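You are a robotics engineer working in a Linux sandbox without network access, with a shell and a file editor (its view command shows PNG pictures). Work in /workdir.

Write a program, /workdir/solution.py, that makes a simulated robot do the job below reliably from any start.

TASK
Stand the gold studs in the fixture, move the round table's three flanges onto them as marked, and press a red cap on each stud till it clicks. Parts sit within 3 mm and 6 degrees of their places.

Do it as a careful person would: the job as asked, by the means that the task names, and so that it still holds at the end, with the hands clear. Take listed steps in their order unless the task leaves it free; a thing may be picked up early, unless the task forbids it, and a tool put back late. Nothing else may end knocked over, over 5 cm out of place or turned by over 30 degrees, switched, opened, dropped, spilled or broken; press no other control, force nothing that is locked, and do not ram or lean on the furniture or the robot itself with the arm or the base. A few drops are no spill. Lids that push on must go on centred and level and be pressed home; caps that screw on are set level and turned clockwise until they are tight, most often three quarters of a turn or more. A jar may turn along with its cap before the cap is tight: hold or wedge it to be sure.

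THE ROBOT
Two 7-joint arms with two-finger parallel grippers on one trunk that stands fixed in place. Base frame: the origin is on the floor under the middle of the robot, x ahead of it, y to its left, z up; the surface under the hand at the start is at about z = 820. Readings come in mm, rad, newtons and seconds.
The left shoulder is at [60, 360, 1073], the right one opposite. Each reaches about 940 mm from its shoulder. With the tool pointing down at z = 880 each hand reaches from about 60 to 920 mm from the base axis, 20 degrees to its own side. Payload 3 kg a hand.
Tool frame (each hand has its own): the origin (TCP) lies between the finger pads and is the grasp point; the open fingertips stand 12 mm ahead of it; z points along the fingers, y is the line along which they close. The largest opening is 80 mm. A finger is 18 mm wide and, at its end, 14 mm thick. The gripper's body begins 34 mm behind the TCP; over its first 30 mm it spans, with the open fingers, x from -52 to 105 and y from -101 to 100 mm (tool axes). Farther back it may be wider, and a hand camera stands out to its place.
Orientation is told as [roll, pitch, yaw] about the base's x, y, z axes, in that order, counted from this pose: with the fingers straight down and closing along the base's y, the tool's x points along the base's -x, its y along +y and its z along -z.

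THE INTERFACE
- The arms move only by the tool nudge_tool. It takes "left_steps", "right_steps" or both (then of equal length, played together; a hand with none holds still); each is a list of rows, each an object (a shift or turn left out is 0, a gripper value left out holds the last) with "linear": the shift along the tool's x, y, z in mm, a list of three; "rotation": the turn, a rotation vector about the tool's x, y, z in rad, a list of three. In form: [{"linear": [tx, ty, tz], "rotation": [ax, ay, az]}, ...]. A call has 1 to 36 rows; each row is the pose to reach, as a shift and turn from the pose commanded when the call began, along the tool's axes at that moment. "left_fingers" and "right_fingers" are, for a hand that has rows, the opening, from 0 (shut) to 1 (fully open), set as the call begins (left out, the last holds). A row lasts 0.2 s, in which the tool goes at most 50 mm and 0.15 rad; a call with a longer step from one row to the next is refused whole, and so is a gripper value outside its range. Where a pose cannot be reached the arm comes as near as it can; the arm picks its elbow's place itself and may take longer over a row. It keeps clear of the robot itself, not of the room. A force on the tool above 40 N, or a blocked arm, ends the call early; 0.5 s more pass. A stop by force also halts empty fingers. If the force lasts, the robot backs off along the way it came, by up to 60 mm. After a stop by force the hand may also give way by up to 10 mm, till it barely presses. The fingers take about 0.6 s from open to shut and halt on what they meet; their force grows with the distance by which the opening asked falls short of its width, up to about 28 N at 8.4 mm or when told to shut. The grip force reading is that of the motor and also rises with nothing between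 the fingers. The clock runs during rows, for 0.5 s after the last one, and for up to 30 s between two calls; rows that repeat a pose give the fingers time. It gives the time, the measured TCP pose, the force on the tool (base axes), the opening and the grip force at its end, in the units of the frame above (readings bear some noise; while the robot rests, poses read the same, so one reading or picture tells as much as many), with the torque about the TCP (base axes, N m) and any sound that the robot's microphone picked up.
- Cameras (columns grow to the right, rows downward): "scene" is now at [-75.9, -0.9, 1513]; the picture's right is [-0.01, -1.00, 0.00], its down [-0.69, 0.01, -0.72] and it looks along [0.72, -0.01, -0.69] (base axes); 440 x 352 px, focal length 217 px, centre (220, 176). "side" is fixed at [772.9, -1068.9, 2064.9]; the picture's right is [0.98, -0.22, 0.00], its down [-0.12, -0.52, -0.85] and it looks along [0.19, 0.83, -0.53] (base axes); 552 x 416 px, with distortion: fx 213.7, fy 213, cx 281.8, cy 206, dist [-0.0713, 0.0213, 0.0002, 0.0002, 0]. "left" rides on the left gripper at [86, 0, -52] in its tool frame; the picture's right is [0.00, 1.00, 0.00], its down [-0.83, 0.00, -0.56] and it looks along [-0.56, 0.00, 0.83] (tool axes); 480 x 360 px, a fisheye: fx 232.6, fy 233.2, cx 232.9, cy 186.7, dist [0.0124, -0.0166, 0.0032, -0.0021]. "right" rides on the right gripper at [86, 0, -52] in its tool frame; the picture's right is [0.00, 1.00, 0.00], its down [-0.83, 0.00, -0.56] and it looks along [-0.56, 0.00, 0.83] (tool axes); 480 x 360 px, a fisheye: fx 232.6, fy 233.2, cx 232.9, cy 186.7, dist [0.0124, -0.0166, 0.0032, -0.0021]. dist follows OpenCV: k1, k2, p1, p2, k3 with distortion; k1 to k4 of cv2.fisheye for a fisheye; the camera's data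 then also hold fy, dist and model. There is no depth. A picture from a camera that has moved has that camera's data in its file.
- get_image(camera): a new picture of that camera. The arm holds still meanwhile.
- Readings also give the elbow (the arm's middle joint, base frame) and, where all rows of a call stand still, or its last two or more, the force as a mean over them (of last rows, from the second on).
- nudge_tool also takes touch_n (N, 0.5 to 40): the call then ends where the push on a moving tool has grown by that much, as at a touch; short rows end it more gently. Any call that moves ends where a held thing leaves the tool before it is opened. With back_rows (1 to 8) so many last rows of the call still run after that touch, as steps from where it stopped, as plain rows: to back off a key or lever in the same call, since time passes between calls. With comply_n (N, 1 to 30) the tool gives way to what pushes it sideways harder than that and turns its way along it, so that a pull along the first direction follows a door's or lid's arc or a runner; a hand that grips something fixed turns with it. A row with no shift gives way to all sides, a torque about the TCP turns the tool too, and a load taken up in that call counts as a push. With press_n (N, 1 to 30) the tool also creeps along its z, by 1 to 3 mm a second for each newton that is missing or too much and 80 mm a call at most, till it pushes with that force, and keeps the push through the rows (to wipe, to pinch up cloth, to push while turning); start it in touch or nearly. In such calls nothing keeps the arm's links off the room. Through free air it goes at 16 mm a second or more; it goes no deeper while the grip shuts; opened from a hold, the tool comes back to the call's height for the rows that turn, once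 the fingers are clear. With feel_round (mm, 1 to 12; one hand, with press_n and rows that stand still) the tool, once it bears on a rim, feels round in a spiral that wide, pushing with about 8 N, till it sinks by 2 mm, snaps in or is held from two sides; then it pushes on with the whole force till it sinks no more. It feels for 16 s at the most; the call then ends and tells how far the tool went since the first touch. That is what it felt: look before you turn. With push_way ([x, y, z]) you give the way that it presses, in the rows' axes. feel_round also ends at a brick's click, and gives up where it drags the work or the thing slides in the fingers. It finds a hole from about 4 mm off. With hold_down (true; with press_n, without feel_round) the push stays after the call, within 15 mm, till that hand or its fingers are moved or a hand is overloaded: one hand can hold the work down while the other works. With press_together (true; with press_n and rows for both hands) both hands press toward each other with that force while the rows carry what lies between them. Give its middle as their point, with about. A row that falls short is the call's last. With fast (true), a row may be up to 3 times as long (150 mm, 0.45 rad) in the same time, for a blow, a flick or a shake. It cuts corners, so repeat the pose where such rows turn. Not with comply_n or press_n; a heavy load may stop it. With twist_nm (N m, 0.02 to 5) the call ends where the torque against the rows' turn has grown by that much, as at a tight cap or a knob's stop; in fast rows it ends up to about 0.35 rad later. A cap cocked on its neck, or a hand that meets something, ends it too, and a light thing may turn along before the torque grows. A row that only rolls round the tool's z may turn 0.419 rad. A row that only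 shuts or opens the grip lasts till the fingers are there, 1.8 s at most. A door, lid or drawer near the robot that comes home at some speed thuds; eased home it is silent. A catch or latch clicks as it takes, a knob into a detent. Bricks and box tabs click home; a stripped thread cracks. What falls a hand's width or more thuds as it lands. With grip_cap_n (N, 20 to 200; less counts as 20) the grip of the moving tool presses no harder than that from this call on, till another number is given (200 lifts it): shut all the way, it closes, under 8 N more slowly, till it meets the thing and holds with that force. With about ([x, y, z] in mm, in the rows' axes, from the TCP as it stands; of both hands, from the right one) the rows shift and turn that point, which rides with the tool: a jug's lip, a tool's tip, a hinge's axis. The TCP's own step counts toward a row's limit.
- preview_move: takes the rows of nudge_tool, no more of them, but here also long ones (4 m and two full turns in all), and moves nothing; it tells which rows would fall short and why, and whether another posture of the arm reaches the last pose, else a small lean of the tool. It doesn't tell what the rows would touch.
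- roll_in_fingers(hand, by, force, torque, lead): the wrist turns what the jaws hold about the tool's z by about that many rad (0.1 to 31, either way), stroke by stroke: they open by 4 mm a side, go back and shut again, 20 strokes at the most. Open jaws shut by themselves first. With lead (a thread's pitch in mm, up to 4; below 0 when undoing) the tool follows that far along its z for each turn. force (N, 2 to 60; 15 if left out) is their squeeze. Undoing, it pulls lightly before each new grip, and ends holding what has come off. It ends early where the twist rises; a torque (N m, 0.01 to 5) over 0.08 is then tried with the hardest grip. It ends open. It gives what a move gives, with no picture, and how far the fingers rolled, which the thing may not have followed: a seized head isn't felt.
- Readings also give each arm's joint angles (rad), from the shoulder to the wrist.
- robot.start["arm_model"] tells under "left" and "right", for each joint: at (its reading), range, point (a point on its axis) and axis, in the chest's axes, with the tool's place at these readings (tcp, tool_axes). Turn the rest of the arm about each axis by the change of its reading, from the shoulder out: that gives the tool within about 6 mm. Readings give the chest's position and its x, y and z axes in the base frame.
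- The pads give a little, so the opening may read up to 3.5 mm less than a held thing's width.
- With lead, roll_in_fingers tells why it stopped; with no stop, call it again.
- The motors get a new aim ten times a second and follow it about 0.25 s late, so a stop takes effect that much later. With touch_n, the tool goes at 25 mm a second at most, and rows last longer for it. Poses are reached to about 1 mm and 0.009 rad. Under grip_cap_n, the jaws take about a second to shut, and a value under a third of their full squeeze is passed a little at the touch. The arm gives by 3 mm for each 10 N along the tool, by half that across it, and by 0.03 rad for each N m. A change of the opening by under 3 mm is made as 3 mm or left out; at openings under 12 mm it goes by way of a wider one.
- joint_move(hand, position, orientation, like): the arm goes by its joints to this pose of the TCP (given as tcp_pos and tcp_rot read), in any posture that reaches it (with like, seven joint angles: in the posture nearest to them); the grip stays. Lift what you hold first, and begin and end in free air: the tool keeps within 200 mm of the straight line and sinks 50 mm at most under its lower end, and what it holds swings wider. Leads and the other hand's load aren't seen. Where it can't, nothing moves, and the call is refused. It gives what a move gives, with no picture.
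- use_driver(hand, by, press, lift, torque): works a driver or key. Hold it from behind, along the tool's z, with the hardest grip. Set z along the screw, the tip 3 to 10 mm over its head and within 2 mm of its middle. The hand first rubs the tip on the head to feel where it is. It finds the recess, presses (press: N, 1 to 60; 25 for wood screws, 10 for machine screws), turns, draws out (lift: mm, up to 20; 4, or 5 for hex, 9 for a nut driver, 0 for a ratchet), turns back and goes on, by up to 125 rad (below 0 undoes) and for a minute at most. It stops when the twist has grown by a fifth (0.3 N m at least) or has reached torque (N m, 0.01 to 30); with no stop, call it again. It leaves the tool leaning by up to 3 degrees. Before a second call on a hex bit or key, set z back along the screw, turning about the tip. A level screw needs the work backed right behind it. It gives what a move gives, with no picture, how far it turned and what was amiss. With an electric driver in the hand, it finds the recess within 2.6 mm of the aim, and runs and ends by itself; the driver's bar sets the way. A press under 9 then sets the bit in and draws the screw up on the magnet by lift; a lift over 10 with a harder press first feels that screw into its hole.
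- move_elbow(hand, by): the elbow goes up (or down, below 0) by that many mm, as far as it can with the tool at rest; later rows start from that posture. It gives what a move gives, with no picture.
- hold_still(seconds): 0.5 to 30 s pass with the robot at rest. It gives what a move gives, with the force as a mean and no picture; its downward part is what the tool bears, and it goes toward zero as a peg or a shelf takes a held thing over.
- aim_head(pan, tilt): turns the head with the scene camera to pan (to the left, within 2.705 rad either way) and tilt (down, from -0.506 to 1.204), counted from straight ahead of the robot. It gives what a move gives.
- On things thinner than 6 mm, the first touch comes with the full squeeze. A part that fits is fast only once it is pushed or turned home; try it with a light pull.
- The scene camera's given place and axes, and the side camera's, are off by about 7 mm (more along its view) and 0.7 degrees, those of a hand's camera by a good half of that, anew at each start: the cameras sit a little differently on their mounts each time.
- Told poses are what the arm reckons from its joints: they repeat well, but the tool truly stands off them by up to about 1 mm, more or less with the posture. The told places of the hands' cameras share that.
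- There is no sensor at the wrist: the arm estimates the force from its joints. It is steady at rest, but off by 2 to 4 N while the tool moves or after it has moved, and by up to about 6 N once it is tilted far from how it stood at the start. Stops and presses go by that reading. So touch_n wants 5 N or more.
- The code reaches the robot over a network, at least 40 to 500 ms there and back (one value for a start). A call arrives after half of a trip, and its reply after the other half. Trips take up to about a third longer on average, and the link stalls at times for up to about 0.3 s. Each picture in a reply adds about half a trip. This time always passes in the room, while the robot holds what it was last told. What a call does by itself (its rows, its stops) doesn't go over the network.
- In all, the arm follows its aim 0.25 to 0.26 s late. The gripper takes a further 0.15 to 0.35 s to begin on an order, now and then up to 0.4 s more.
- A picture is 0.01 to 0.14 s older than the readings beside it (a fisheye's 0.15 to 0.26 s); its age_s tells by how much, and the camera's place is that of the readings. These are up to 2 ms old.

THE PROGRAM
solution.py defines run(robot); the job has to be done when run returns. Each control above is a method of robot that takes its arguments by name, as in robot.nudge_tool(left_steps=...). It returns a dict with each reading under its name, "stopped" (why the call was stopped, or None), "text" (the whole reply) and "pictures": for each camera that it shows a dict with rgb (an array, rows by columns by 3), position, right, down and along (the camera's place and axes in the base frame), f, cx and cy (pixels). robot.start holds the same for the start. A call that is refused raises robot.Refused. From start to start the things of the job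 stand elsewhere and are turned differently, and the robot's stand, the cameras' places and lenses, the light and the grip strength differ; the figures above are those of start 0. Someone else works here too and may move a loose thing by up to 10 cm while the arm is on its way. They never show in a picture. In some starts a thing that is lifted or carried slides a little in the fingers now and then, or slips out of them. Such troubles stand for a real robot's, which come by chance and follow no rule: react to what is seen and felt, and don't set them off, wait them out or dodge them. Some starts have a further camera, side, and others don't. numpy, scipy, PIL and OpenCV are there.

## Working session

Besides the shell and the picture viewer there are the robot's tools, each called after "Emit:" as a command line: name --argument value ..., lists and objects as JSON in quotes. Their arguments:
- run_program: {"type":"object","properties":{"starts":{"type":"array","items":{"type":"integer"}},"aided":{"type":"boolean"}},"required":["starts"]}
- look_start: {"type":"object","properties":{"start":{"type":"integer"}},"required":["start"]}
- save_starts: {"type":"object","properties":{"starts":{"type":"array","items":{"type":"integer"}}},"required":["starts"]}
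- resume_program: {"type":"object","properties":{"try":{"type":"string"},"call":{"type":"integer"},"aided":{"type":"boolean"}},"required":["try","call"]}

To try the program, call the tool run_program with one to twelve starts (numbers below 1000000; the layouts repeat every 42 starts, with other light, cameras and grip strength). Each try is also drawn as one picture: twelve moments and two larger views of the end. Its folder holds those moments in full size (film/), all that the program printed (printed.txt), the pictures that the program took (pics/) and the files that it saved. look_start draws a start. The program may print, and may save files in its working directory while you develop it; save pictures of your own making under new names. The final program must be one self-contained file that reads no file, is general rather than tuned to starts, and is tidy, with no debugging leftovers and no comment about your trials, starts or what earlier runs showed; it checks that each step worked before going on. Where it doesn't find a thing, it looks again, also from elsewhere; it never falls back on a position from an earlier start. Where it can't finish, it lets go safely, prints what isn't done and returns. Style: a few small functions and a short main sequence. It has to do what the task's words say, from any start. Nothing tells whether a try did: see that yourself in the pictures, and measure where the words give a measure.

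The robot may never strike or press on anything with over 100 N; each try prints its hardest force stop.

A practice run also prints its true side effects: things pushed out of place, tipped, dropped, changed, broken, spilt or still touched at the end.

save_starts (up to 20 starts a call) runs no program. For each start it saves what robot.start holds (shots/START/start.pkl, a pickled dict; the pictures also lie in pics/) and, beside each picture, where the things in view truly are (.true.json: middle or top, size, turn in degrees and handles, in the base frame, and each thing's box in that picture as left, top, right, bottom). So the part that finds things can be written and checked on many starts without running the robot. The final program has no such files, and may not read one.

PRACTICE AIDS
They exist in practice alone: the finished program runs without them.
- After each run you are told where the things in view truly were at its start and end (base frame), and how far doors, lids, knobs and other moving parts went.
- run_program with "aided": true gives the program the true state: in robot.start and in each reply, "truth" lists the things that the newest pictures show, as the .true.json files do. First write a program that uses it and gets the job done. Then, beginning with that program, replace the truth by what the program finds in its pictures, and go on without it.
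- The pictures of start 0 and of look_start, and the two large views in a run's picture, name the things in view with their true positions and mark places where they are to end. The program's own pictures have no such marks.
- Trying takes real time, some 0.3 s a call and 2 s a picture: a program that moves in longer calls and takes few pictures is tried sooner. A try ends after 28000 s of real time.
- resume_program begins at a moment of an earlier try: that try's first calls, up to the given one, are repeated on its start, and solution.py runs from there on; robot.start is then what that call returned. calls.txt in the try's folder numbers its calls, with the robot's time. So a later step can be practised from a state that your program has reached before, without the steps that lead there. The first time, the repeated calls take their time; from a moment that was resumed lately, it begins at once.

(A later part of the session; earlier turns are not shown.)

```bash
cd /workdir && cat src/a_geom.py src/b_arm.py src/f_cell.py
```

```text
"""Studded flanges: stand the studs in the fixture, lay the flanges on them, cap the studs.

Lengths are in mm, angles in degrees. A hand's pose is [x, y, z, yaw, pitch]: at pitch 0 the fingers point down
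and the hand's camera looks along the yaw; a positive pitch lifts the camera. The fingers always close level.
"""
from contextlib import ExitStack, contextmanager, suppress
from itertools import islice, permutations, product

import cv2
import numpy as np
from numpy.linalg import norm
from scipy.spatial.transform import Rotation

BENCH, BAR_TOP, TABLE_TOP, TABLE_RADIUS = 820.0, 836.0, 888.0, 190.0
UP = np.array([0.0, 0.0, 1.0])
CAMERA = np.array([86.4, 0.0, -51.65])
CAMERA_AXES = np.array([[0, 1, 0], [-0.8268, 0, -0.5625], [-0.5625, 0, 0.8268]])


class Trouble(Exception):
    """A step has not worked."""


# ---------------------------------------------------------------- geometry

def wrap(angle):
    return (angle + 180) % 360 - 180


def unit(vectors):
    return vectors / np.maximum(norm(vectors, axis=-1, keepdims=True), 1e-9)


def heading(yaw):
    yaw = np.radians(yaw)
    return np.stack([np.cos(yaw), np.sin(yaw), np.zeros_like(yaw)], -1)


def bearing(vector):
    return np.degrees(np.arctan2(vector[..., 1], vector[..., 0]))


def spin(yaw):
    return np.stack([heading(yaw), heading(yaw + 90), UP], -1)


def pose_at(point, yaw, pitch=0.0):
    """One pose, or many."""
    return np.stack(np.broadcast_arrays(*np.asarray(point, float).T, yaw, pitch), -1)


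def shifted(pose, shift):
    return pose + pose_at(shift, 0)


def tool_axes(poses):
    """The tool's x, y and z axes, as columns."""
    ahead, pitch = heading(poses[..., 3]), np.radians(poses[..., 4:5])
    return np.stack([UP * np.sin(pitch) - ahead * np.cos(pitch), heading(poses[..., 3] + 90),
                     -UP * np.cos(pitch) - ahead * np.sin(pitch)], -1)


def placed(points, poses):
    """Points that ride with the tool, in the base frame, for one pose or many."""
    return points @ np.swapaxes(tool_axes(poses), -1, -2) + poses[..., None, :3]


def between(start, end, step, turn):
    """Evenly spaced poses after start, up to end."""
    count = max(norm(end[:3] - start[:3]) / step, norm(end[3:] - start[3:]) / turn, 1)
    return np.linspace(start, end, int(np.ceil(count)) + 1)[1:]


def block(x0, x1, y0, y1, top, bottom=700):
    """An upright prism: middle x and y, half sizes, yaw, rounding, bottom, top."""
    return [(x0 + x1) / 2, (y0 + y1) / 2, (x1 - x0) / 2, (y1 - y0) / 2, 0, 0, bottom, top]


def post(x, y, radius, top, bottom=700):
    return [x, y, 0, 0, 0, radius, bottom, top]


def gap(points, prisms, within=30):
    """The distance from each point to the nearest prism: negative inside, and at most `within`."""
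    shape, points = points.shape[:-1], points.reshape(-1, 3).astype(np.float32)
    nearest = np.full(len(points), within, np.float32)
    x, y, z = np.ascontiguousarray(points.T)
    low, high = points.min(0, initial=1e4) - within, points.max(0, initial=-1e4) + within
    for px, py, hx, hy, yaw, radius, bottom, top in np.asarray(prisms, np.float32):
        cos, sin = np.cos(np.radians(yaw)), np.sin(np.radians(yaw))
        wide, deep = abs(cos) * hx + abs(sin) * hy + radius, abs(sin) * hx + abs(cos) * hy + radius
        if top < low[2] or px + wide < low[0] or px - wide > high[0] or py + deep < low[1] or py - deep > high[1]:
            continue
        near = np.flatnonzero((z < top + within) & (abs(x - px) < wide + within) & (abs(y - py) < deep + within))
        dx, dy = x[near] - px, y[near] - py
        u, v = abs(dx * cos + dy * sin) - hx, abs(dy * cos - dx * sin) - hy
        side = np.hypot(np.maximum(u, 0), np.maximum(v, 0)) + np.minimum(np.maximum(u, v), 0) - radius
        over = np.maximum(bottom - z[near], z[near] - top)
        distance = np.hypot(np.maximum(side, 0), np.maximum(over, 0)) + np.minimum(np.maximum(side, over), 0)
        nearest[near] = np.minimum(nearest[near], distance)
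    return nearest.reshape(shape)


def widened(prisms, margin):
    """Prisms that are wider by the margin; one below zero also makes them lower."""
    return prisms + [0, 0, 0, 0, 0, margin, 0, min(margin, 0)]


def combinations(*choices):
    """Every combination of the choices, as one array for each of them."""
    return [grid.ravel() for grid in np.meshgrid(*choices, indexing="ij")]


def box_skin(xs, ys, zs, spacing):
    """Points all over a box."""
    grid = np.array(list(product(*(np.linspace(a, b, int(np.ceil((b - a) / spacing)) + 1) for a, b in (xs, ys, zs)))))
    return grid[((grid == grid.min(0)) | (grid == grid.max(0))).any(1)]


def ring(radius, count=24):
    return radius * heading(np.arange(count) * 360 / count)


def finger_skin():
    """The finger on the +y side, with the hand shut."""
    slices = []
    for z in (12.5, 8, 3, -3, -8, -13, -18, -23, -29):
        half = np.interp(-z, [3, 29], [9, 10.5])
        slices.append(box_skin((-half, half), (0, np.interp(-z, [3, 23], [14, 25])), (z, z), 6.5))
    return np.vstack(slices)


FINGER = finger_skin()
HAND_BODY = np.vstack([
    *(box_skin((-x, x), (-y, y), (z, z), spacing) for x, y, z, spacing in (
        (16.5, 60, -34, 11), (14, 86, -34, 10), (10, 101, -36, 10), (17, 101, -39, 17), (19.5, 102, -45, 13))),
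    *(box_skin((x, x), (-102, 102), (-100, -58), 15) for x in (-28, 28)), box_skin((-52, -30), (-14, 14), (-75, -45.5), 11),
    box_skin((30, 70), (-12, 12), (-80, -58), 14), box_skin((76, 106), (-16, 16), (-85, -48), 12.5),
    ring(48) - 110 * UP, ring(55) - 150 * UP])


def hand_skin(opening):
    finger = FINGER + [0, opening / 2, 0]
    return np.vstack([finger, finger * [1, -1, 1], HAND_BODY])


def room(skin, poses, prisms, within=8):
    """For each pose: how far the skin keeps from the prisms."""
    return gap(placed(skin, poses), prisms, within).min(-1, initial=within)


def clear(skin, poses, prisms, margin=1.0):
    """Which of the poses keep the skin farther than the margin from the prisms."""
    free = np.ones(len(poses), bool)
    for some in (skin[::29], skin[3::6], skin):
        if free.any():
            free[free] = room(some, poses[free], prisms, margin + 1) > margin
    return free


def trace(path, step=6.0, turn=4.0):
    """Poses close together along a path, without its first one."""
    return np.vstack([between(a, b, step, turn) for a, b in zip(path, path[1:])])


# ---------------------------------------------------------------- arms

class Arm:
    """One arm with its hand and camera."""

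    def __init__(self, robot, side):
        self.robot, self.side, self.sign = robot, side, 1 if side == "left" else -1
        self.shoulder = np.array([60.0, 360.0 * self.sign, 1073.0])
        self.rest = pose_at([400, 480 * self.sign, 1080], 0)
        self.mount, self.bias, self.casts = np.zeros(6), np.zeros(3), []
        self.opening, self.held, self.grip = 80.0, None, None
        self.note(robot.start, self.rest)

    @property
    def parked(self):
        return norm(self.pose - self.rest) < 10

    def note(self, reply, expected):
        """Takes the readings; the yaw is counted on, so that it tells how far the wrist is wound."""
        self.axes = Rotation.from_euler("xyz", reply[self.side + "_tcp_rot"]).as_matrix() * [-1, 1, -1]
        yaw = expected[3] + wrap(bearing(self.axes[:, 1]) - 90 - expected[3])
        pitch = np.degrees(np.arctan2(self.axes[2, 0], -self.axes[2, 2]))
        self.pose = pose_at(reply[self.side + "_tcp_pos"] + self.bias, yaw, pitch)
        self.width = reply[self.side + "_grip_width"]
        return reply

    def rows(self, poses):
        turns = Rotation.from_matrix(self.axes.T @ tool_axes(poses)).as_rotvec()
        for before, turn in zip(turns, turns[1:]):
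            if norm(turn - before) > np.pi:
                turn -= 2 * np.pi * unit(turn)
        shifts = (poses[:, :3] - self.pose[:3]) @ self.axes
        return {self.side + "_steps": [{"linear": s.tolist(), "rotation": t.tolist()} for s, t in zip(shifts, turns)]}

    def nudge(self, poses, **options):
        reply = self.robot.nudge_tool(**self.rows(poses), **options)
        return self.note(reply, (self.pose + poses[-1]) / 2)

    def check_load(self):
        if self.held and self.width < 4:
            raise Trouble(f"a {self.held.kind} has slipped out")

    def move(self, *goals):
        """Goes straight from goal to goal; raises Trouble if it is stopped, falls short or loses what it holds."""
        poses = trace([self.pose, *np.repeat(goals, 2, 0)[:-1]], 32 if self.held else 45, 7.5)
        for some in np.array_split(poses, len(poses) // 23 + 1):
            stopped = self.nudge(some)["stopped"]
            self.check_load()
            if stopped or norm(self.pose[:3] - some[-1, :3]) > 6 or norm(self.pose[3:] - some[-1, 3:]) > 3:
                raise Trouble(f"the {self.side} hand did not get there ({stopped or 'out of reach'})")

    def feel(self, goal, step=4.0, force=7):
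        """Goes slowly toward the goal, and tries again after an early touch; tells whether it was held up."""
        for _ in range(2):
            self.nudge(between(self.pose, goal, max(step, norm(goal[:3] - self.pose[:3]) / 35), 3), touch_n=force)
            self.check_load()
            if norm(goal[:3] - self.pose[:3]) < 7:
                return False
        return True

    @contextmanager
    def visit(self, goal, **options):
        """Feels its way to the goal, and in the end comes back the same way, whatever has happened."""
        start = self.pose
        try:
            yield self.feel(goal, **options)
        finally:
            for _ in range(2):
                if not self.nudge(between(self.pose, start, 12, 5))["stopped"]:
                    break
        self.check_load()

    def press(self, force, rows=4, **options):
        return self.nudge(np.tile(self.pose, (rows, 1)), press_n=force, **options)

    def fingers(self, opening):
        self.opening = opening
        self.nudge(self.pose[None], **{self.side + "_fingers": opening / 80})

    def look(self):
        self.note(self.robot.hold_still(seconds=0.5), self.pose)
        return View(self.robot.get_image(camera=self.side)["pictures"][self.side], self)

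    def can_follow(self, path):
        try:
            return "every row is in reach" in self.robot.preview_move(**self.rows(trace([self.pose, *path], 200, 25)))["text"]
        except self.robot.Refused:
            return False

    def wound(self, poses):
        """The same poses, with each yaw counted from the middle of the wrist's range."""
        middle = bearing(poses[..., :3] - self.shoulder) - 45 * self.sign
        return pose_at(poses[..., :3], middle + wrap(poses[..., 3] - middle), poses[..., 4])

    def strain(self, poses):
        """How awkward poses are for this arm: 0 is easy, and from 100 on they are out of reach."""
        tool = tool_axes(poses)[..., 2]
        hub = poses[..., :3] - 207 * tool - self.shoulder
        outward = heading(bearing(hub))
        forward = np.sum(tool * outward, -1)
        wrist = hub - 88 * unit(outward - tool * forward[..., None])
        reach = norm(wrist, axis=-1)
        forearm = np.arcsin(wrist[..., 2] / reach) - np.arccos(np.minimum((reach ** 2 + 47624) / (785.6 * reach), 1))
        bend = np.degrees(forearm - np.arctan2(tool[..., 2], forward)) - 12
        twist = wrap(self.sign * (poses[..., 3] - bearing(hub)) + 45)
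        return (np.maximum(reach - 670, 0) * 2 + np.maximum(340 - reach, 0) + np.maximum(15 - bend, 0) * 2
                + np.maximum(abs(twist) - 130, 0) * 3)

    def take(self, part):
        """Notes how the part sits in the hand."""
        offset = (part.centre - self.pose[:3]) @ self.axes * [1, part.flat, 1]
        self.held, self.grip = part, pose_at(offset, *(part.pose[3:] - self.pose[3:]))

    def carried(self, poses):
        """The held part's poses for poses of the hand."""
        return pose_at(placed(self.grip[None, :3], poses)[..., 0, :], *(poses[..., 3:] + self.grip[3:]).T)

    def load(self):
        """Points on what the hand holds, in the tool's frame."""
        if not self.held:
            return np.zeros((0, 3))
        return (placed(SKINS[self.held.kind], self.carried(self.pose)) - self.pose[:3]) @ tool_axes(self.pose)


# ---------------------------------------------------------------- moving about

class Cell:
    """The robot, and what it knows of its surroundings."""

    def __init__(self, robot):
        self.robot = robot
        self.arms = self.left, self.right = Arm(robot, "left"), Arm(robot, "right")
        self.station, self.seats, self.parts = None, {}, []
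        self.rake, self.rake_home, self.pushes = None, None, []
        self.focus, self.inspected, self.setbacks, self.chance = None, None, 0, np.random.default_rng(0)

    def all(self, *kinds):
        return [part for part in self.parts if part.kind in kinds]

    def obstacles(self, *ignored):
        return np.vstack([self.station.prisms()] + [part.prisms() for part in self.parts if part not in ignored])

    def route(self, arm, start, goal):
        """The lowest way between two poses, each free from above, that keeps the hand and its load clear."""
        skin, prisms = np.vstack([hand_skin(arm.width), arm.load()]), self.obstacles()
        ways = [[start, goal]] + [[pose_at([*start[:2], z], *start[3:]), pose_at([*goal[:2], z], *goal[3:])]
                                  for z in max(start[2], goal[2]) + np.arange(0, 400, 15)]
        for first, last in ways:
            if room(skin, between(first, last, 14, 7), prisms, 15).min() > 14:
                corners = [start, first, last, goal]
                return [b for a, b in zip(corners, corners[1:]) if norm(a - b) > 0.1] or [goal]
        raise Trouble("there is no free way")

    def routes(self, arm, goal):
        """The direct route, then one that turns the hand where the arm is at ease."""
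        yield self.route(arm, arm.pose, goal)
        easy = arm.shoulder + 520 * heading(bearing(goal[:3] - arm.shoulder)) - 70 * UP
        stops = [arm.pose, pose_at(easy, *arm.pose[3:]), pose_at(easy, *goal[3:]), goal]
        yield [pose for start, end in zip(stops, stops[1:]) for pose in self.route(arm, start, end)]

    def park(self, arm):
        """Puts the empty hand up out of the way, with the arm in its easy posture."""
        if not arm.parked:
            if arm.pose[2] < 1000:
                arm.nudge(between(arm.pose, pose_at([*arm.pose[:2], 1010], *arm.pose[3:]), 40, 7))
            like = [-0.35, -0.6, 0, 2.55, 0, 1.15, -0.35]
            arm.note(self.robot.joint_move(hand=arm.side, position=arm.rest[:3].tolist(), orientation=[0, 0, 0], like=like),
                     arm.rest)

    def try_travel(self, arm, path):
        """Goes to the start of the path if the arm can get there and follow it."""
        self.park(self.right if arm is self.left else self.left)
        for route in self.routes(arm, path[0]):
            if arm.can_follow([*route, *path[1:]]):
                arm.move(*route)
                return True
        return False

    def ranked(self, arms, poses, costs):
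        """Arm, pose and the pose's number, from the easiest on; after setbacks the order is stirred."""
        options = []
        for arm in arms:
            wound, strain = arm.wound(poses), arm.strain(poses)
            totals = costs + strain + 0.04 * abs(wound[:, 3] - arm.pose[3]) + 15 * arm.parked
            totals += self.chance.normal(0, 3 * self.setbacks, len(poses))
            options += [(totals[k], arm, wound[k], k) for k in np.flatnonzero(strain < 100)]
        return [option[1:] for option in sorted(options, key=lambda option: option[0])]

    def begin(self, options):
        """Travels to the first of the options (arm, path, ...) that the arm can follow, and gives it; else None."""
        refused = []
        for option in options:
            arm, path = option[:2]
            if not any(other is arm and norm((path[-1] - pose) / [5, 5, 5, 1, 0.7]) < 18 for other, pose in refused):
                if self.try_travel(arm, path):
                    return option
                refused.append((arm, path[-1]))
            if len(refused) > 10:
                break
        return None
```

```bash
cd /workdir && cat src/g_look.py src/i_put.py
```

```text
# ---------------------------------------------------------------- looking

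NEEDED = {"brass": 1, "copper": 1, "blue": 1, "stud": 6, "cap": 6}
SURVEY = {      # place in the station, yaw, elevation and distance of each picture
    "left": [(-250, 30, 830, 75, 55, 200), (-230, 20, 840, 0, 68, 200), (-30, 80, 895, 20, 60, 200),
             (-30, -80, 895, -30, 60, 200), (-110, 0, 895, -170, 85, 200), (-235, -120, 840, -90, 58, 200),
             (-150, 5, 830, -2, 30, 215), (-143, -46, 830, 18, 30, 215), (-124, -84, 830, 34, 30, 215)],
    "right": [(-240, -270, 830, 0, 65, 220), (-105, -270, 830, 90, 75, 230), (-110, -330, 830, 175, 72, 220),
              (-160, -520, 830, 175, 72, 220), (-240, -500, 830, 0, 65, 220), (-170, -420, 830, -70, 65, 230)]}


def look(cell, arm):
    return arm.look().furnish(cell.station.prisms())


def look_at(cell, arms, target, yaw=None, elevation=55, distance=190, earlier=()):
    """A picture of the target from about the given direction, away from the earlier views; None if there is none."""
    turn, slope, pitch = combinations(np.arange(-180, 180, 30), np.unique([elevation, 22, 32, 45, 65]), np.arange(-30, 46, 15))
    yaws = turn + (yaw or 0)
    ways = UP * np.sin(np.radians(slope))[:, None] - heading(yaws) * np.cos(np.radians(slope))[:, None]
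    poses = pose_at(target + distance * ways, yaws, pitch)
    poses[:, :3] -= tool_axes(poses) @ CAMERA
    good = (slope - pitch >= 40) & (slope - pitch <= 88) & (first_hits(target, ways, widened(cell.station.prisms(), 3)) > distance)
    for view in earlier:
        good &= ways @ unit(view.eye - target) < 0.9
    good[good] = clear(hand_skin(max(arm.width for arm in arms)), poses[good], cell.obstacles(), 8)
    costs = 2 * abs(slope - elevation) + 0.5 * abs(pitch) + abs(turn) * (yaw is not None)
    option = cell.begin((arm, [pose]) for arm, pose, _ in cell.ranked(arms, poses[good], costs[good]))
    return option and look(cell, option[0])


def allowed(station, kind, point):
    """Whether a part of the job can be there; spare parts and brass fittings lie elsewhere."""
    x, y, z = station.local(point)
    if np.hypot(x, y) < TABLE_RADIUS and z > 880:
        return kind in FLANGES
    return z < 890 and -510 < x < (-200 if kind in FLANGES else -20) and -760 < y < 450 and not (
        x > -275 and y > 220 or x > -100 and y < -630)


def review(cell, views):
    """Brings what is known of the parts up to date with the views."""
    for part in cell.all(*NEEDED):
        near = [view for view in best_views(views, part.kind, part.centre) if norm(view.eye - part.centre) < 270]
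        if near and not covered(cell, part) and part.support(near)[0] > 0.7:
            part.fit(near, free=len(near) > 1)
            part.settle(near)
            if not part.shows_in(near):
                cell.parts.remove(part)
    for kind in lacking(cell):
        found = discover(kind, views, cell.parts, lambda *place: allowed(cell.station, *place))
        cell.parts += found[:NEEDED[kind] - len(cell.all(kind))]


def covered(cell, part):
    """Whether a stud has a flange or a cap on it."""
    return part.kind == "stud" and any(
        other.centre[2] > BAR_TOP and norm(other.centre[:2] - part.centre[:2]) < (50 if other.flat else 5)
        for other in cell.all("cap", *FLANGES))


def lacking(cell):
    return [kind for kind, count in NEEDED.items() if len(cell.all(kind)) < count]


def look_round(cell, target, count=2):
    views = []
    for _ in range(count):
        views += filter(None, [look_at(cell, cell.arms, target, earlier=views)])
    review(cell, views)
    return views


def take_pictures(cell, arm):
    views = [look_at(cell, [arm], cell.station.point(x, y, z), *direction) for x, y, z, *direction in SURVEY[arm.side]]
    return [view for view in views if view]


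def find_station(cell):
    """Finds the station roughly, from high above."""
    cell.park(cell.right)
    for x, y in ((480, 180), (560, 60), (480, 300), (420, 60)):
        cell.left.move(pose_at([x, y, 1150], 0))
        score, station = spot_station(cell.left.look().furnish([block(-2000, 2000, -2000, 2000, BENCH)]))
        if score > 0.35:
            return station
    raise Trouble("the fixture was not found")


def lettering(word):
    """A word as it looks on a label, at two pixels a millimetre."""
    ink = cv2.putText(np.zeros((80, 400), np.uint8), word.upper(), (10, 60), cv2.FONT_HERSHEY_SIMPLEX, 2, 255, 7)
    x, y, width, height = cv2.boundingRect(ink)
    ink = cv2.resize(ink[y:y + height, x:x + width], (20 * len(word), 21), interpolation=cv2.INTER_AREA)
    return cv2.GaussianBlur(np.pad(-ink.astype(np.float32), [(0, 0), (66 - 10 * len(word),) * 2]), (0, 0), 1)


def read_labels(station, views):
    """Which flange each seat of the fixture is marked for: the seat's y for each kind."""
    scores = {}
    for y, kind in product(SEATS_Y, FLANGES):
        label = station.point(np.arange(-262, -277, -0.5)[:, None], y + np.arange(36, -36, -0.5), 824.4)
        plans = (view.sample("light", label) for view in views)
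        scores[kind, y] = max((cv2.matchTemplate(plan, lettering(kind), cv2.TM_CCOEFF_NORMED).max()
                               for plan in plans if np.isfinite(plan).all()), default=0)
    return dict(max((list(zip(FLANGES, ys)) for ys in permutations(SEATS_Y)), key=lambda pairs: sum(map(scores.get, pairs))))


def survey(cell):
    """Measures the station and both cameras, reads the labels, and finds the parts."""
    cell.station, views = find_station(cell), []
    for arm in cell.arms:
        pictures, station = take_pictures(cell, arm), cell.station
        for _ in range(3):
            station, share = calibrate(arm, pictures, station)
            if share > 0.75:
                break
        else:
            raise Trouble("the station was not made out")
        if arm is cell.left:
            cell.station = station
        arm.bias = cell.station.point(-220, -300, 0) - station.point(-220, -300, 0)
        arm.pose[:3] += arm.bias
        for view in pictures:
            view.tcp = view.tcp + arm.bias
            view.remount(arm.mount)
        views += [view.furnish(cell.station.prisms()) for view in pictures]
    cell.seats = read_labels(cell.station, views)
    review(cell, views)
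    search(cell, views)


def unseen(cell, place, views):
    """Whether a lacking part could be at the place without showing well in any of the views."""
    return any(allowed(cell.station, kind, place) and all(norm(view.eye - place) > 250 for view in best_views(views, kind, place))
               for kind in lacking(cell))


def search(cell, views=()):
    """Looks for lacking parts at the places that the views do not show well, the nearest first."""
    x, y = combinations(np.arange(-490, -30, 25), np.arange(-740, 300, 25))
    floor = cell.station.point(x, y, 843 - 14 * (abs(x - FIXTURE_X) > 25))
    top = cell.station.point(*ring(115, 8)[:, :2].T, TABLE_TOP + 6)
    places = np.vstack([top, floor[gap(floor, cell.station.prisms()) > 0]])
    likely = cell.station.point(-180, -150, 830) if cell.focus is None else cell.focus
    while lacking(cell):
        places = [place for place in places if unseen(cell, place, views)]
        if not places:
            raise Trouble(f"not all parts were found ({', '.join(lacking(cell))})")
        nearest = min(places, key=lambda place: norm(place - likely))
        places, views = [place for place in places if norm(place - nearest) > 30], look_round(cell, nearest)


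# ---------------------------------------------------------------- putting down

def resting(arm, centres, yaws, pitch):
    """Poses of the hand that set the held part on the bench at these places."""
    poses = pose_at(centres, yaws, pitch)
    poses[:, :2] -= (arm.carried(poses) - poses)[:, :2]
    lowest = min(placed(arm.load(), poses[0])[:, 2].min() + 0.6, placed(hand_skin(0), poses[0])[:, 2].min() - 1.2)
    return shifted(poses, (BENCH - lowest) * UP)


def release(cell, arm):
    part = arm.held
    part.pose, arm.held, cell.focus = arm.carried(arm.pose), None, arm.pose[:3]
    arm.fingers(min(arm.width + 15, 80))
    cell.parts.append(part)
    return part


def put_down(cell, arm, poses, costs):
    """Sets the held part down from the best free one of the poses, and checks that it rests there."""
    prisms, skin = widened(cell.obstacles()[1:], 4), np.vstack([hand_skin(arm.width + 15), arm.load()])
    free = room(skin, poses, prisms, 2) > 1
    paths = (way_in(pose, arm.width + 15, prisms, arm.load(), prisms) for _, pose, _ in cell.ranked([arm], poses[free], costs[free]))
    option = cell.begin((arm, path) for path in paths if path)
    if not option:
        raise Trouble(f"there is no place for a {arm.held.kind}")
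    _, near, goal = option[1]
    arm.move(near)
    with arm.visit(goal, step=3.5, force=6):
        part = release(cell, arm)
    part.pose[4] = LYING[part.kind] if part.lying else 0
    part.pose[2] += BENCH - part.points()[:, 2].min()
    confirm(cell, part, look(cell, arm))


def tipped_pitch(arm):
    """The pitch at which the hand sets its part down: on its foot, if the grip allows that."""
    part, pitch = arm.carried(arm.pose), arm.pose[4]
    if arm.held.flat or abs(pitch - TIPPING_PITCH) > 1.5 or abs(part[4]) < 45:
        return pitch
    return min(pitch - part[4] - 7, 60) if part[4] < 0 and abs(wrap(arm.grip[3])) < 25 else pitch + 83 * (part[4] > 135)


def set_aside(cell, arm):
    """Puts the held part on the free bench before the fixture: standing ones in rows, others in the open."""
    x, y, yaws = combinations([-430, -385, -340], np.arange(-500, 230, 22), np.arange(0, 360, 30))
    places, kind = cell.station.point(x, y, 830), arm.held.kind
    poses = resting(arm, places, yaws, tipped_pitch(arm))
    parts, space = arm.carried(poses), gap(places, cell.obstacles()[1:], 130)
    costs = cell.left.strain(pose_at(places, -70)) + 0.02 * norm(places - arm.pose[:3], axis=1)
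    if kind in POSTURES and abs(parts[0, 4]) < 45:
        costs += 0.6 * (x + 430) + 500 * (space < 33)
    elif kind in POSTURES:
        next_grips = pose_at(places + 6 * UP, parts[:, 3], TIPPING_PITCH)
        blocked = room(hand_skin(30), next_grips, cell.obstacles()[1:], 6) < 5
        costs += 0.4 * (130 - space) + 80 * blocked + np.minimum(*(other.strain(next_grips) for other in cell.arms))
    else:
        costs += 0.8 * (130 - space) + (kind == "rake") * 0.1 * abs(places[:, 1])
    put_down(cell, arm, poses, costs)


def tidy(cell, part, margin=2.4):
    """Brings a part to the free bench, or one step nearer to standing there; tells whether it could be gripped."""
    arm = pick(cell, part, any_grips, cell.arms, margin)
    if arm:
        set_aside(cell, arm)
    return bool(arm)
```

```bash
cd /workdir && cat src/k_job.py; cat dev.py t_flg.py
```

```text
# ---------------------------------------------------------------- assembling

HEIGHTS = {"stud": 851.0, "cap": 860.0, **dict.fromkeys(FLANGES, 839.0)}


def places(cell, kind):
    """Where the middles of the parts of a kind are to end."""
    ys = [cell.seats[kind]] if kind in FLANGES else [y + end for y in SEATS_Y for end in (46, -46)]
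    return cell.station.point(FIXTURE_X, np.array(ys), HEIGHTS[kind])


def offset(cell, part):
    """How far a part is from the nearest place for it."""
    return min(part.centre - places(cell, part.kind), key=norm)


def over_place(cell, part):
    aligned = abs(wrap(2 * (part.pose[3] - cell.station.yaw - 90))) < 8 if part.flat else part.standing
    return aligned and norm(offset(cell, part)[:2]) < (2.2 if part.kind == "stud" else 3.5)


def in_place(cell, part):
    return over_place(cell, part) and offset(cell, part)[2] < 2.2


def free_place(cell, kind):
    taken = [part.centre - offset(cell, part) for part in cell.all(kind) if over_place(cell, part)]
    return next(place for place in places(cell, kind) if all(norm(place - other) > 1 for other in taken))


def plain_grips(part):
    return wall_grips(part) if part.flat else top_grips(part)


def at_hand(cell, part):
    """Whether the left hand can take the part from above, well away from the fixture and the round table."""
    x, y, z = cell.station.local(part.centre)
    return (x < -310 or y < -320) and z < 860 and any(approaches(cell, part, plain_grips(part), [cell.left], 3))


def hover(cell, arm, poses, lift, opening):
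    """Goes to just above the best of the poses, and gives that pose."""
    spaces = room(hand_skin(opening), poses, cell.obstacles(*cell.all(*FLANGES, "cap"))[1:], 12)
    option = cell.begin((arm, [shifted(pose, lift * UP), pose]) for _, pose, _ in cell.ranked([arm], poses, -8 * spaces))
    if not option:
        raise Trouble("the fixture is out of reach")
    cell.focus = option[1][-1][:3]
    return option[1][-1]


def holding(arm, centre, yaws):
    """Poses of the upright hand that bring the middle of what it holds to the centre."""
    poses = pose_at(centre, yaws)
    return shifted(poses, centre - arm.carried(poses)[..., :3])


def seat_stud(cell, stud):
    arm = pick(cell, stud, top_grips, [cell.left])
    if not arm:
        raise Trouble("a stud is out of reach")
    place = free_place(cell, "stud")
    goal = hover(cell, arm, holding(arm, place, np.arange(0, 360, 30)), 14, 25)
    with arm.visit(shifted(goal, -3 * UP), step=2, force=6):
        if arm.pose[2] > goal[2] + 1.6:
            arm.press(8, feel_round=3)
        if norm((arm.pose - goal)[:3] / [1, 1, 1.3]) > 5:
            raise Trouble("a stud has not found its pocket")
        release(cell, arm)
    stud.pose[:3] = place
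    confirm(cell, stud, look(cell, arm))


def examine(cell, arm):
    """Looks at how a flange sits in the hand."""
    flange, view = arm.held, arm.look().furnish(cell.station.prisms()[:1])
    *centre, yaw, pitch = arm.carried(arm.pose)
    flange.choose([view], np.vstack([pose_at(centre + grid(6, 2), yaw + turn, pitch) for turn in range(-12, 13, 2)]))
    flange.fit([view])
    if not flange.shows_in([view]):
        raise Trouble(f"the {flange.kind} flange was not made out in the hand")
    arm.take(flange)


def lay_flange(cell, flange):
    arm = pick(cell, flange, wall_grips, [cell.left])
    if not arm:
        raise Trouble(f"the {flange.kind} flange is out of reach")
    place, = places(cell, flange.kind)
    for lift in (45, 30):
        yaw = cell.station.yaw - 90 - wrap(2 * arm.grip[3]) / 2
        goal = hover(cell, arm, holding(arm, place + 8 * UP, [yaw]), lift, 32)
        if lift > 30:
            examine(cell, arm)
    with arm.visit(goal, step=2.5, force=6):
        if arm.pose[2] > goal[2] + 12:
            raise Trouble(f"the {flange.kind} flange does not go over its studs")
        release(cell, arm)
    flange.pose[:3] = place + 5 * UP


def cap_stud(cell, cap):
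    arm = pick(cell, cap, top_grips, [cell.left])
    if not arm:
        raise Trouble("a cap is out of reach")
    place = free_place(cell, "cap")
    goal = hover(cell, arm, holding(arm, place, np.arange(0, 360, 30)), 30, 30)
    with arm.visit(goal, step=2.5, force=6):
        if arm.pose[2] > goal[2] + 15:
            arm.press(8, feel_round=3)
        if arm.pose[2] > goal[2] + 15:
            arm.grip[4] += 180
            raise Trouble("a cap does not go over its stud; it may be upside down")
        clicked = any(arm.press(force).get("heard") for force in (20, 26))
        release(cell, arm)
    cap.pose[:3] = place + 5 * UP * (not clicked)


def press_home(cell, part):
    """Pushes a flange or a cap down with the fingertips, which also measures how high it sits."""
    arm, place = cell.left, part.centre - offset(cell, part)
    opening, force, top = (34, 10, 3) if part.flat else (0, 30, 12)
    goal = hover(cell, arm, pose_at(place + (top + 12.5) * UP, cell.station.yaw + np.r_[0, 180]), 38, opening)
    arm.fingers(opening)
    with arm.visit(shifted(goal, -3 * UP), step=3, force=6):
        arm.press(force)
        part.pose[:3] = place + (arm.pose[2] - goal[2]) * UP
    if not in_place(cell, part):
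        raise Trouble(f"a {part.kind} does not go home")


def inspect(cell):
    """Looks at the whole fixture, each seat from two sides."""
    for y in SEATS_Y:
        review(cell, [view for view in (look_at(cell, [cell.left], cell.station.point(FIXTURE_X, y, 850), yaw, 45, 170)
                                        for yaw in (35, -35)) if view])


def gather(cell, parts):
    """Brings one of the parts nearer to hand in the surest way there is: with the fingers, else with the rake."""
    parts = sorted(parts, key=lambda part: (cell.station.local(part.centre)[0] > -310, -norm(cell.station.local(part.centre)[:2])))
    small = [part for part in parts if not part.flat]
    ways = [(tidy, parts, 2.4), (tidy, parts, 1.4), (shove, small, 20), (rake_out, small, 5, 22), (rake_out, small, 2, 22),
            (tidy, parts, 0.3), (rake_out, small, 5, 999), (rake_out, small, 2, 999), (shove, small, 999),
            (rake_out, small, 2, 999, small), (roll, small), (tidy, parts, -2.2)]
    if not any(way(cell, part, *options) for way, some, *options in ways for part in some):
        raise Trouble(f"a {parts[0].kind} is out of reach")


def advance(cell):
    """Takes the next step of the job, going by what is known; tells whether there was one."""
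    search(cell)
    todo = [part for part in cell.all(*NEEDED) if not in_place(cell, part)]
    high = [part for part in todo if part.kind != "stud" and over_place(cell, part)]
    studs, flanges, caps = ([part for part in todo if part.kind in kinds] for kinds in (["stud"], FLANGES, ["cap"]))
    remote = [part for part in studs + caps + flanges * (not studs) if part not in high and not at_hand(cell, part)]
    stage = (bool(studs), bool(flanges), bool(caps))
    if high:
        press_home(cell, high[0])
    elif remote:
        gather(cell, remote)
    elif rake_is_out(cell):
        return_rake(cell)
    elif stage != cell.inspected and not studs:
        inspect(cell)
        cell.inspected = stage
    elif studs:
        seat_stud(cell, studs[0])
    elif flanges:
        lay_flange(cell, flanges[0])
    elif caps:
        cap_stud(cell, caps[0])
    else:
        return False
    return True


def recover(cell):
    """After a setback: puts down what the hands still hold, and looks at where it happened."""
    for arm in cell.arms:
        arm.note(cell.robot.hold_still(seconds=0.5), arm.pose)
        if arm.held and arm.width < 4:
            arm.held, cell.focus = None, arm.pose[:3]
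        if arm.held:
            set_aside(cell, arm)
    if cell.focus is not None:
        on_table = norm(cell.station.local(cell.focus)[:2]) < TABLE_RADIUS and cell.focus[2] > 880
        look_round(cell, np.r_[cell.focus[:2], 895 if on_table else 840])


def work(cell):
    """Goes on step by step till the job is done, or till too many setbacks come in a row."""
    for _ in range(200):
        try:
            if cell.setbacks:
                recover(cell)
            if not cell.seats:
                survey(cell)
            if not advance(cell):
                return
            cell.setbacks = 0
        except (Trouble, cell.robot.Refused) as trouble:
            print("Setback:", trouble)
            cell.setbacks += 1
            if cell.setbacks > 8:
                return


def withdraw(cell, arm):
    """Parks the hand; what it still holds goes to the free bench, or else onto whatever is below it."""
    with suppress(Trouble, cell.robot.Refused):
        if arm.held:
            set_aside(cell, arm)
    with suppress(Trouble, cell.robot.Refused):
        if arm.held:
            with arm.visit(pose_at([*arm.pose[:2], BENCH], *arm.pose[3:])):
                release(cell, arm)
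        cell.park(arm)


def report(cell):
    missing = {kind: count - sum(in_place(cell, part) for part in cell.all(kind)) for kind, count in NEEDED.items()}
    undone = [f"{count} {kind}{' flange' * (kind in FLANGES)} not in place" for kind, count in missing.items() if count]
    undone += ["the spare flange is not back in its place"] * int(rake_is_out(cell))
    print("Not done: " + ", ".join(undone) if undone else "Done.")


def run(robot):
    cell = Cell(robot)
    work(cell)
    for arm in cell.arms:
        withdraw(cell, arm)
    report(cell)
# ---- dev hooks
import pickle, time, functools, traceback, builtins, copy
np.set_printoptions(precision=1, suppress=True, linewidth=200)
REC=[]; T0=time.time(); STATE={'t':0,'truth':[],'calls':0,'depth':0,'cell':None,'last':None}
LOG=open('log.txt','w')
def log(*a): builtins.print('[%4.0f|%4.0f|c%d|v%d]'%(STATE['t'],time.time()-T0,STATE['calls'],len(REC))+' '*STATE['depth'],*a,flush=True,file=LOG)
NP=[0]
def print(*a):
    NP[0]+=1; log('###',*a)
    if NP[0]<9 or 'one' in a[0]: builtins.print('[%d]'%STATE['t'],' '.join(map(str,a))[:110])
def nm(p):
    if isinstance(p,Part):
        c=STATE['cell']
        return '%s%s'%(p.kind,np.r_[c.station.local(p.centre),p.pose[3:]] if p.pose is not None else '')
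    if isinstance(p,Arm): return p.side
    if isinstance(p,(list,tuple)): return '['+' '.join(nm(q) for q in p[:12])+']'
    if isinstance(p,(Cell,View)) or callable(p): return ''
    if isinstance(p,np.ndarray) and p.size>7: return 'A%s'%(p.shape,)
    return str(p)
KINDS={'gold stud':'stud','red thread cap':'cap','brass flange':'brass','copper flange':'copper','blue flange':'blue','bare studded flange':'rake'}
def true_of(part):
    ts=[t for t in STATE['truth'] or [] if KINDS.get(t.get('name'))==part.kind]
    if not ts: return ''
    key=lambda t: np.array(t.get('centre',t.get('middle',[0,0,0])),float)
    t=min(ts,key=lambda t:norm(key(t)-part.centre))
    return 'err %s tyaw %s tilt %s'%(part.centre-key(t),t.get('yaw'),t.get('tilt'))
class Spy:
    def __init__(s,r): s.r=r; s.start=r.start; s.Refused=r.Refused
    def __getattr__(s,n):
        def call(**k):
            STATE['calls']+=1
            r=getattr(s.r,n)(**k); STATE['t']=r.get('time_s',STATE['t'])
            if n=='get_image': STATE['truth']=r.get('truth'); STATE['last']=r['pictures'][k['camera']]
            if n=='preview_move' and 'every row is in reach' not in r['text']: log('preview:',r['text'][:110])
            if n=='nudge_tool':
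                side='left' if 'left_steps' in k else 'right'
                if r['stopped'] or r.get('heard') or 'press_n' in k or 'touch_n' in k or side+'_fingers' in k:
                    c=STATE['cell']; p=np.array(r[side+'_tcp_pos'])
                    log('nudge',side[0],{a:(round(b,2) if isinstance(b,float) else b) for a,b in k.items() if 'steps' not in a},'@',c.station.local(p) if c.station else p,'F',np.array(r[side+'_contact_force']),'w',r[side+'_grip_width'],'stop:',str(r['stopped'])[:70],r.get('heard') or '', r['text'].split('\n')[0][:150] if 'feel_round' in k else '')
            return r
        return call
_look=Arm.look
def _look2(self):
    v=_look(self)
    pickle.dump(dict(pic=dict(STATE['last']),side=self.side,pose=self.pose.copy(),axes=self.axes.copy(),width=self.width,mount=self.mount.copy(),truth=STATE['truth']),open('view%03d.pkl'%len(REC),'wb'))
    REC.append(0); return v
Arm.look=_look2
def traced(name,after=None,before=True):
    f=globals()[name]
    def g(*a,**k):
        if before: log(name,*[nm(x) for x in a],k or '')
        STATE['depth']+=1
        try: r=f(*a,**k)
        finally: STATE['depth']-=1
        if after: after(r,*a)
        return r
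    globals()[name]=g
for _n in 'seat_stud lay_flange cap_stud press_home inspect tidy shove roll rake_out return_rake recover set_aside look_round find_rake grasp'.split(): traced(_n)
traced('confirm',lambda r,c,p,v: log('confirm',nm(p),'sup %.2f %.2f'%p.support([v]),true_of(p)),False)
traced('examine',lambda r,c,a: log('examine',nm(a.held),'grip',a.grip,true_of(a.held)),False)
traced('review',lambda r,c,v: log('review',len(v),'lacking',lacking(c),*[nm(p) for p in c.parts if any(norm(p.centre-w.eye)<270 for w in v)]),False)
traced('calibrate',lambda r,a,v,s: log('calibrate',a.side,r[0].origin,'%.2f %.2f'%(r[0].yaw,r[1]),a.mount*[1,1,1,57,57,57]),False)
_sweep=sweep
def sweep(arm,poses,rise):
    c=STATE['cell']; log('sweep',arm.side,*[np.r_[c.station.local(p[:3]),p[3:]] for p in poses],'rise',rise,'grip',arm.grip if arm.held else ''); _sweep(arm,poses,rise)
traced('find_again')
_nudge=Arm.nudge
def _nudge2(self,poses,**o):
    r=_nudge(self,poses,**o)
    if not o and (norm(self.pose[:3]-poses[-1,:3])>4 or norm(self.pose[3:]-poses[-1,3:])>2): log('SHORT',self.side,'at',self.pose,'goal',poses[-1],'rows',len(poses),'from',poses[0],'joints',np.round(r[self.side+'_joint angles'],2).tolist(),r['text'].split('\n')[0][:200])
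    return r
Arm.nudge=_nudge2
_advance=advance
LIMIT=3600; GATHER_ONLY=False
def advance(cell):
    if STATE['t']>LIMIT: print('Not done: time limit'); return False
    r=cell.robot; cell.robot=None
    for a in cell.arms: a.robot=None
    pickle.dump(dict(calls=STATE['calls'],cell={k:v for k,v in cell.__dict__.items() if k in('focus','inspected','setbacks','rake_home','seats','pushes')},station=(cell.station.origin,cell.station.yaw),parts=[(p.kind,p.pose) for p in cell.parts],arms=[(a.mount,a.bias,a.pose,a.opening) for a in cell.arms]),open('state%04d.pkl'%STATE['calls'],'wb'))
    cell.robot=r
    for a in cell.arms: a.robot=r
    return _advance(cell)
_init=Cell.__init__
def _init2(self,robot): STATE['cell']=self; _init(self,robot)
Cell.__init__=_init2
def restore(cell,d):
    cell.__dict__.update(d['cell']); cell.station=Station(*d['station']); cell.parts=[Part(*p) for p in d['parts']]
    cell.rake=next((p for p in cell.parts if p.kind=='rake'),None)
    for a,(m,b,p,o) in zip(cell.arms,d['arms']): a.mount,a.bias,a.opening=m,b,o; a.note(cell.robot.start,p)
    STATE['calls']=d['calls']
_seat=seat_stud
def seat_stud(*a):
    if GATHER_ONLY: print('gather done'); raise SystemError
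    _seat(*a)
_run=run
def run(robot):
    try: _run(Spy(robot))
    except SystemError: pass
    except Exception:
        log(traceback.format_exc()); builtins.print(traceback.format_exc()[-700:])
def advance(cell):
    if STATE['t']>700: print('Not done: time limit'); raise SystemError
    search(cell)
    caps=[p for p in cell.all('cap') if norm(cell.station.local(p.centre)[:2]-(-160,-168))<25 and norm(cell.station.origin[:2]-(815,75))<9]
    rem=caps or [p for p in cell.all(*FLANGES) if not at_hand(cell,p)]
    if not rem: print('flanges done'); raise SystemError
    gather(cell,rem); return True
```

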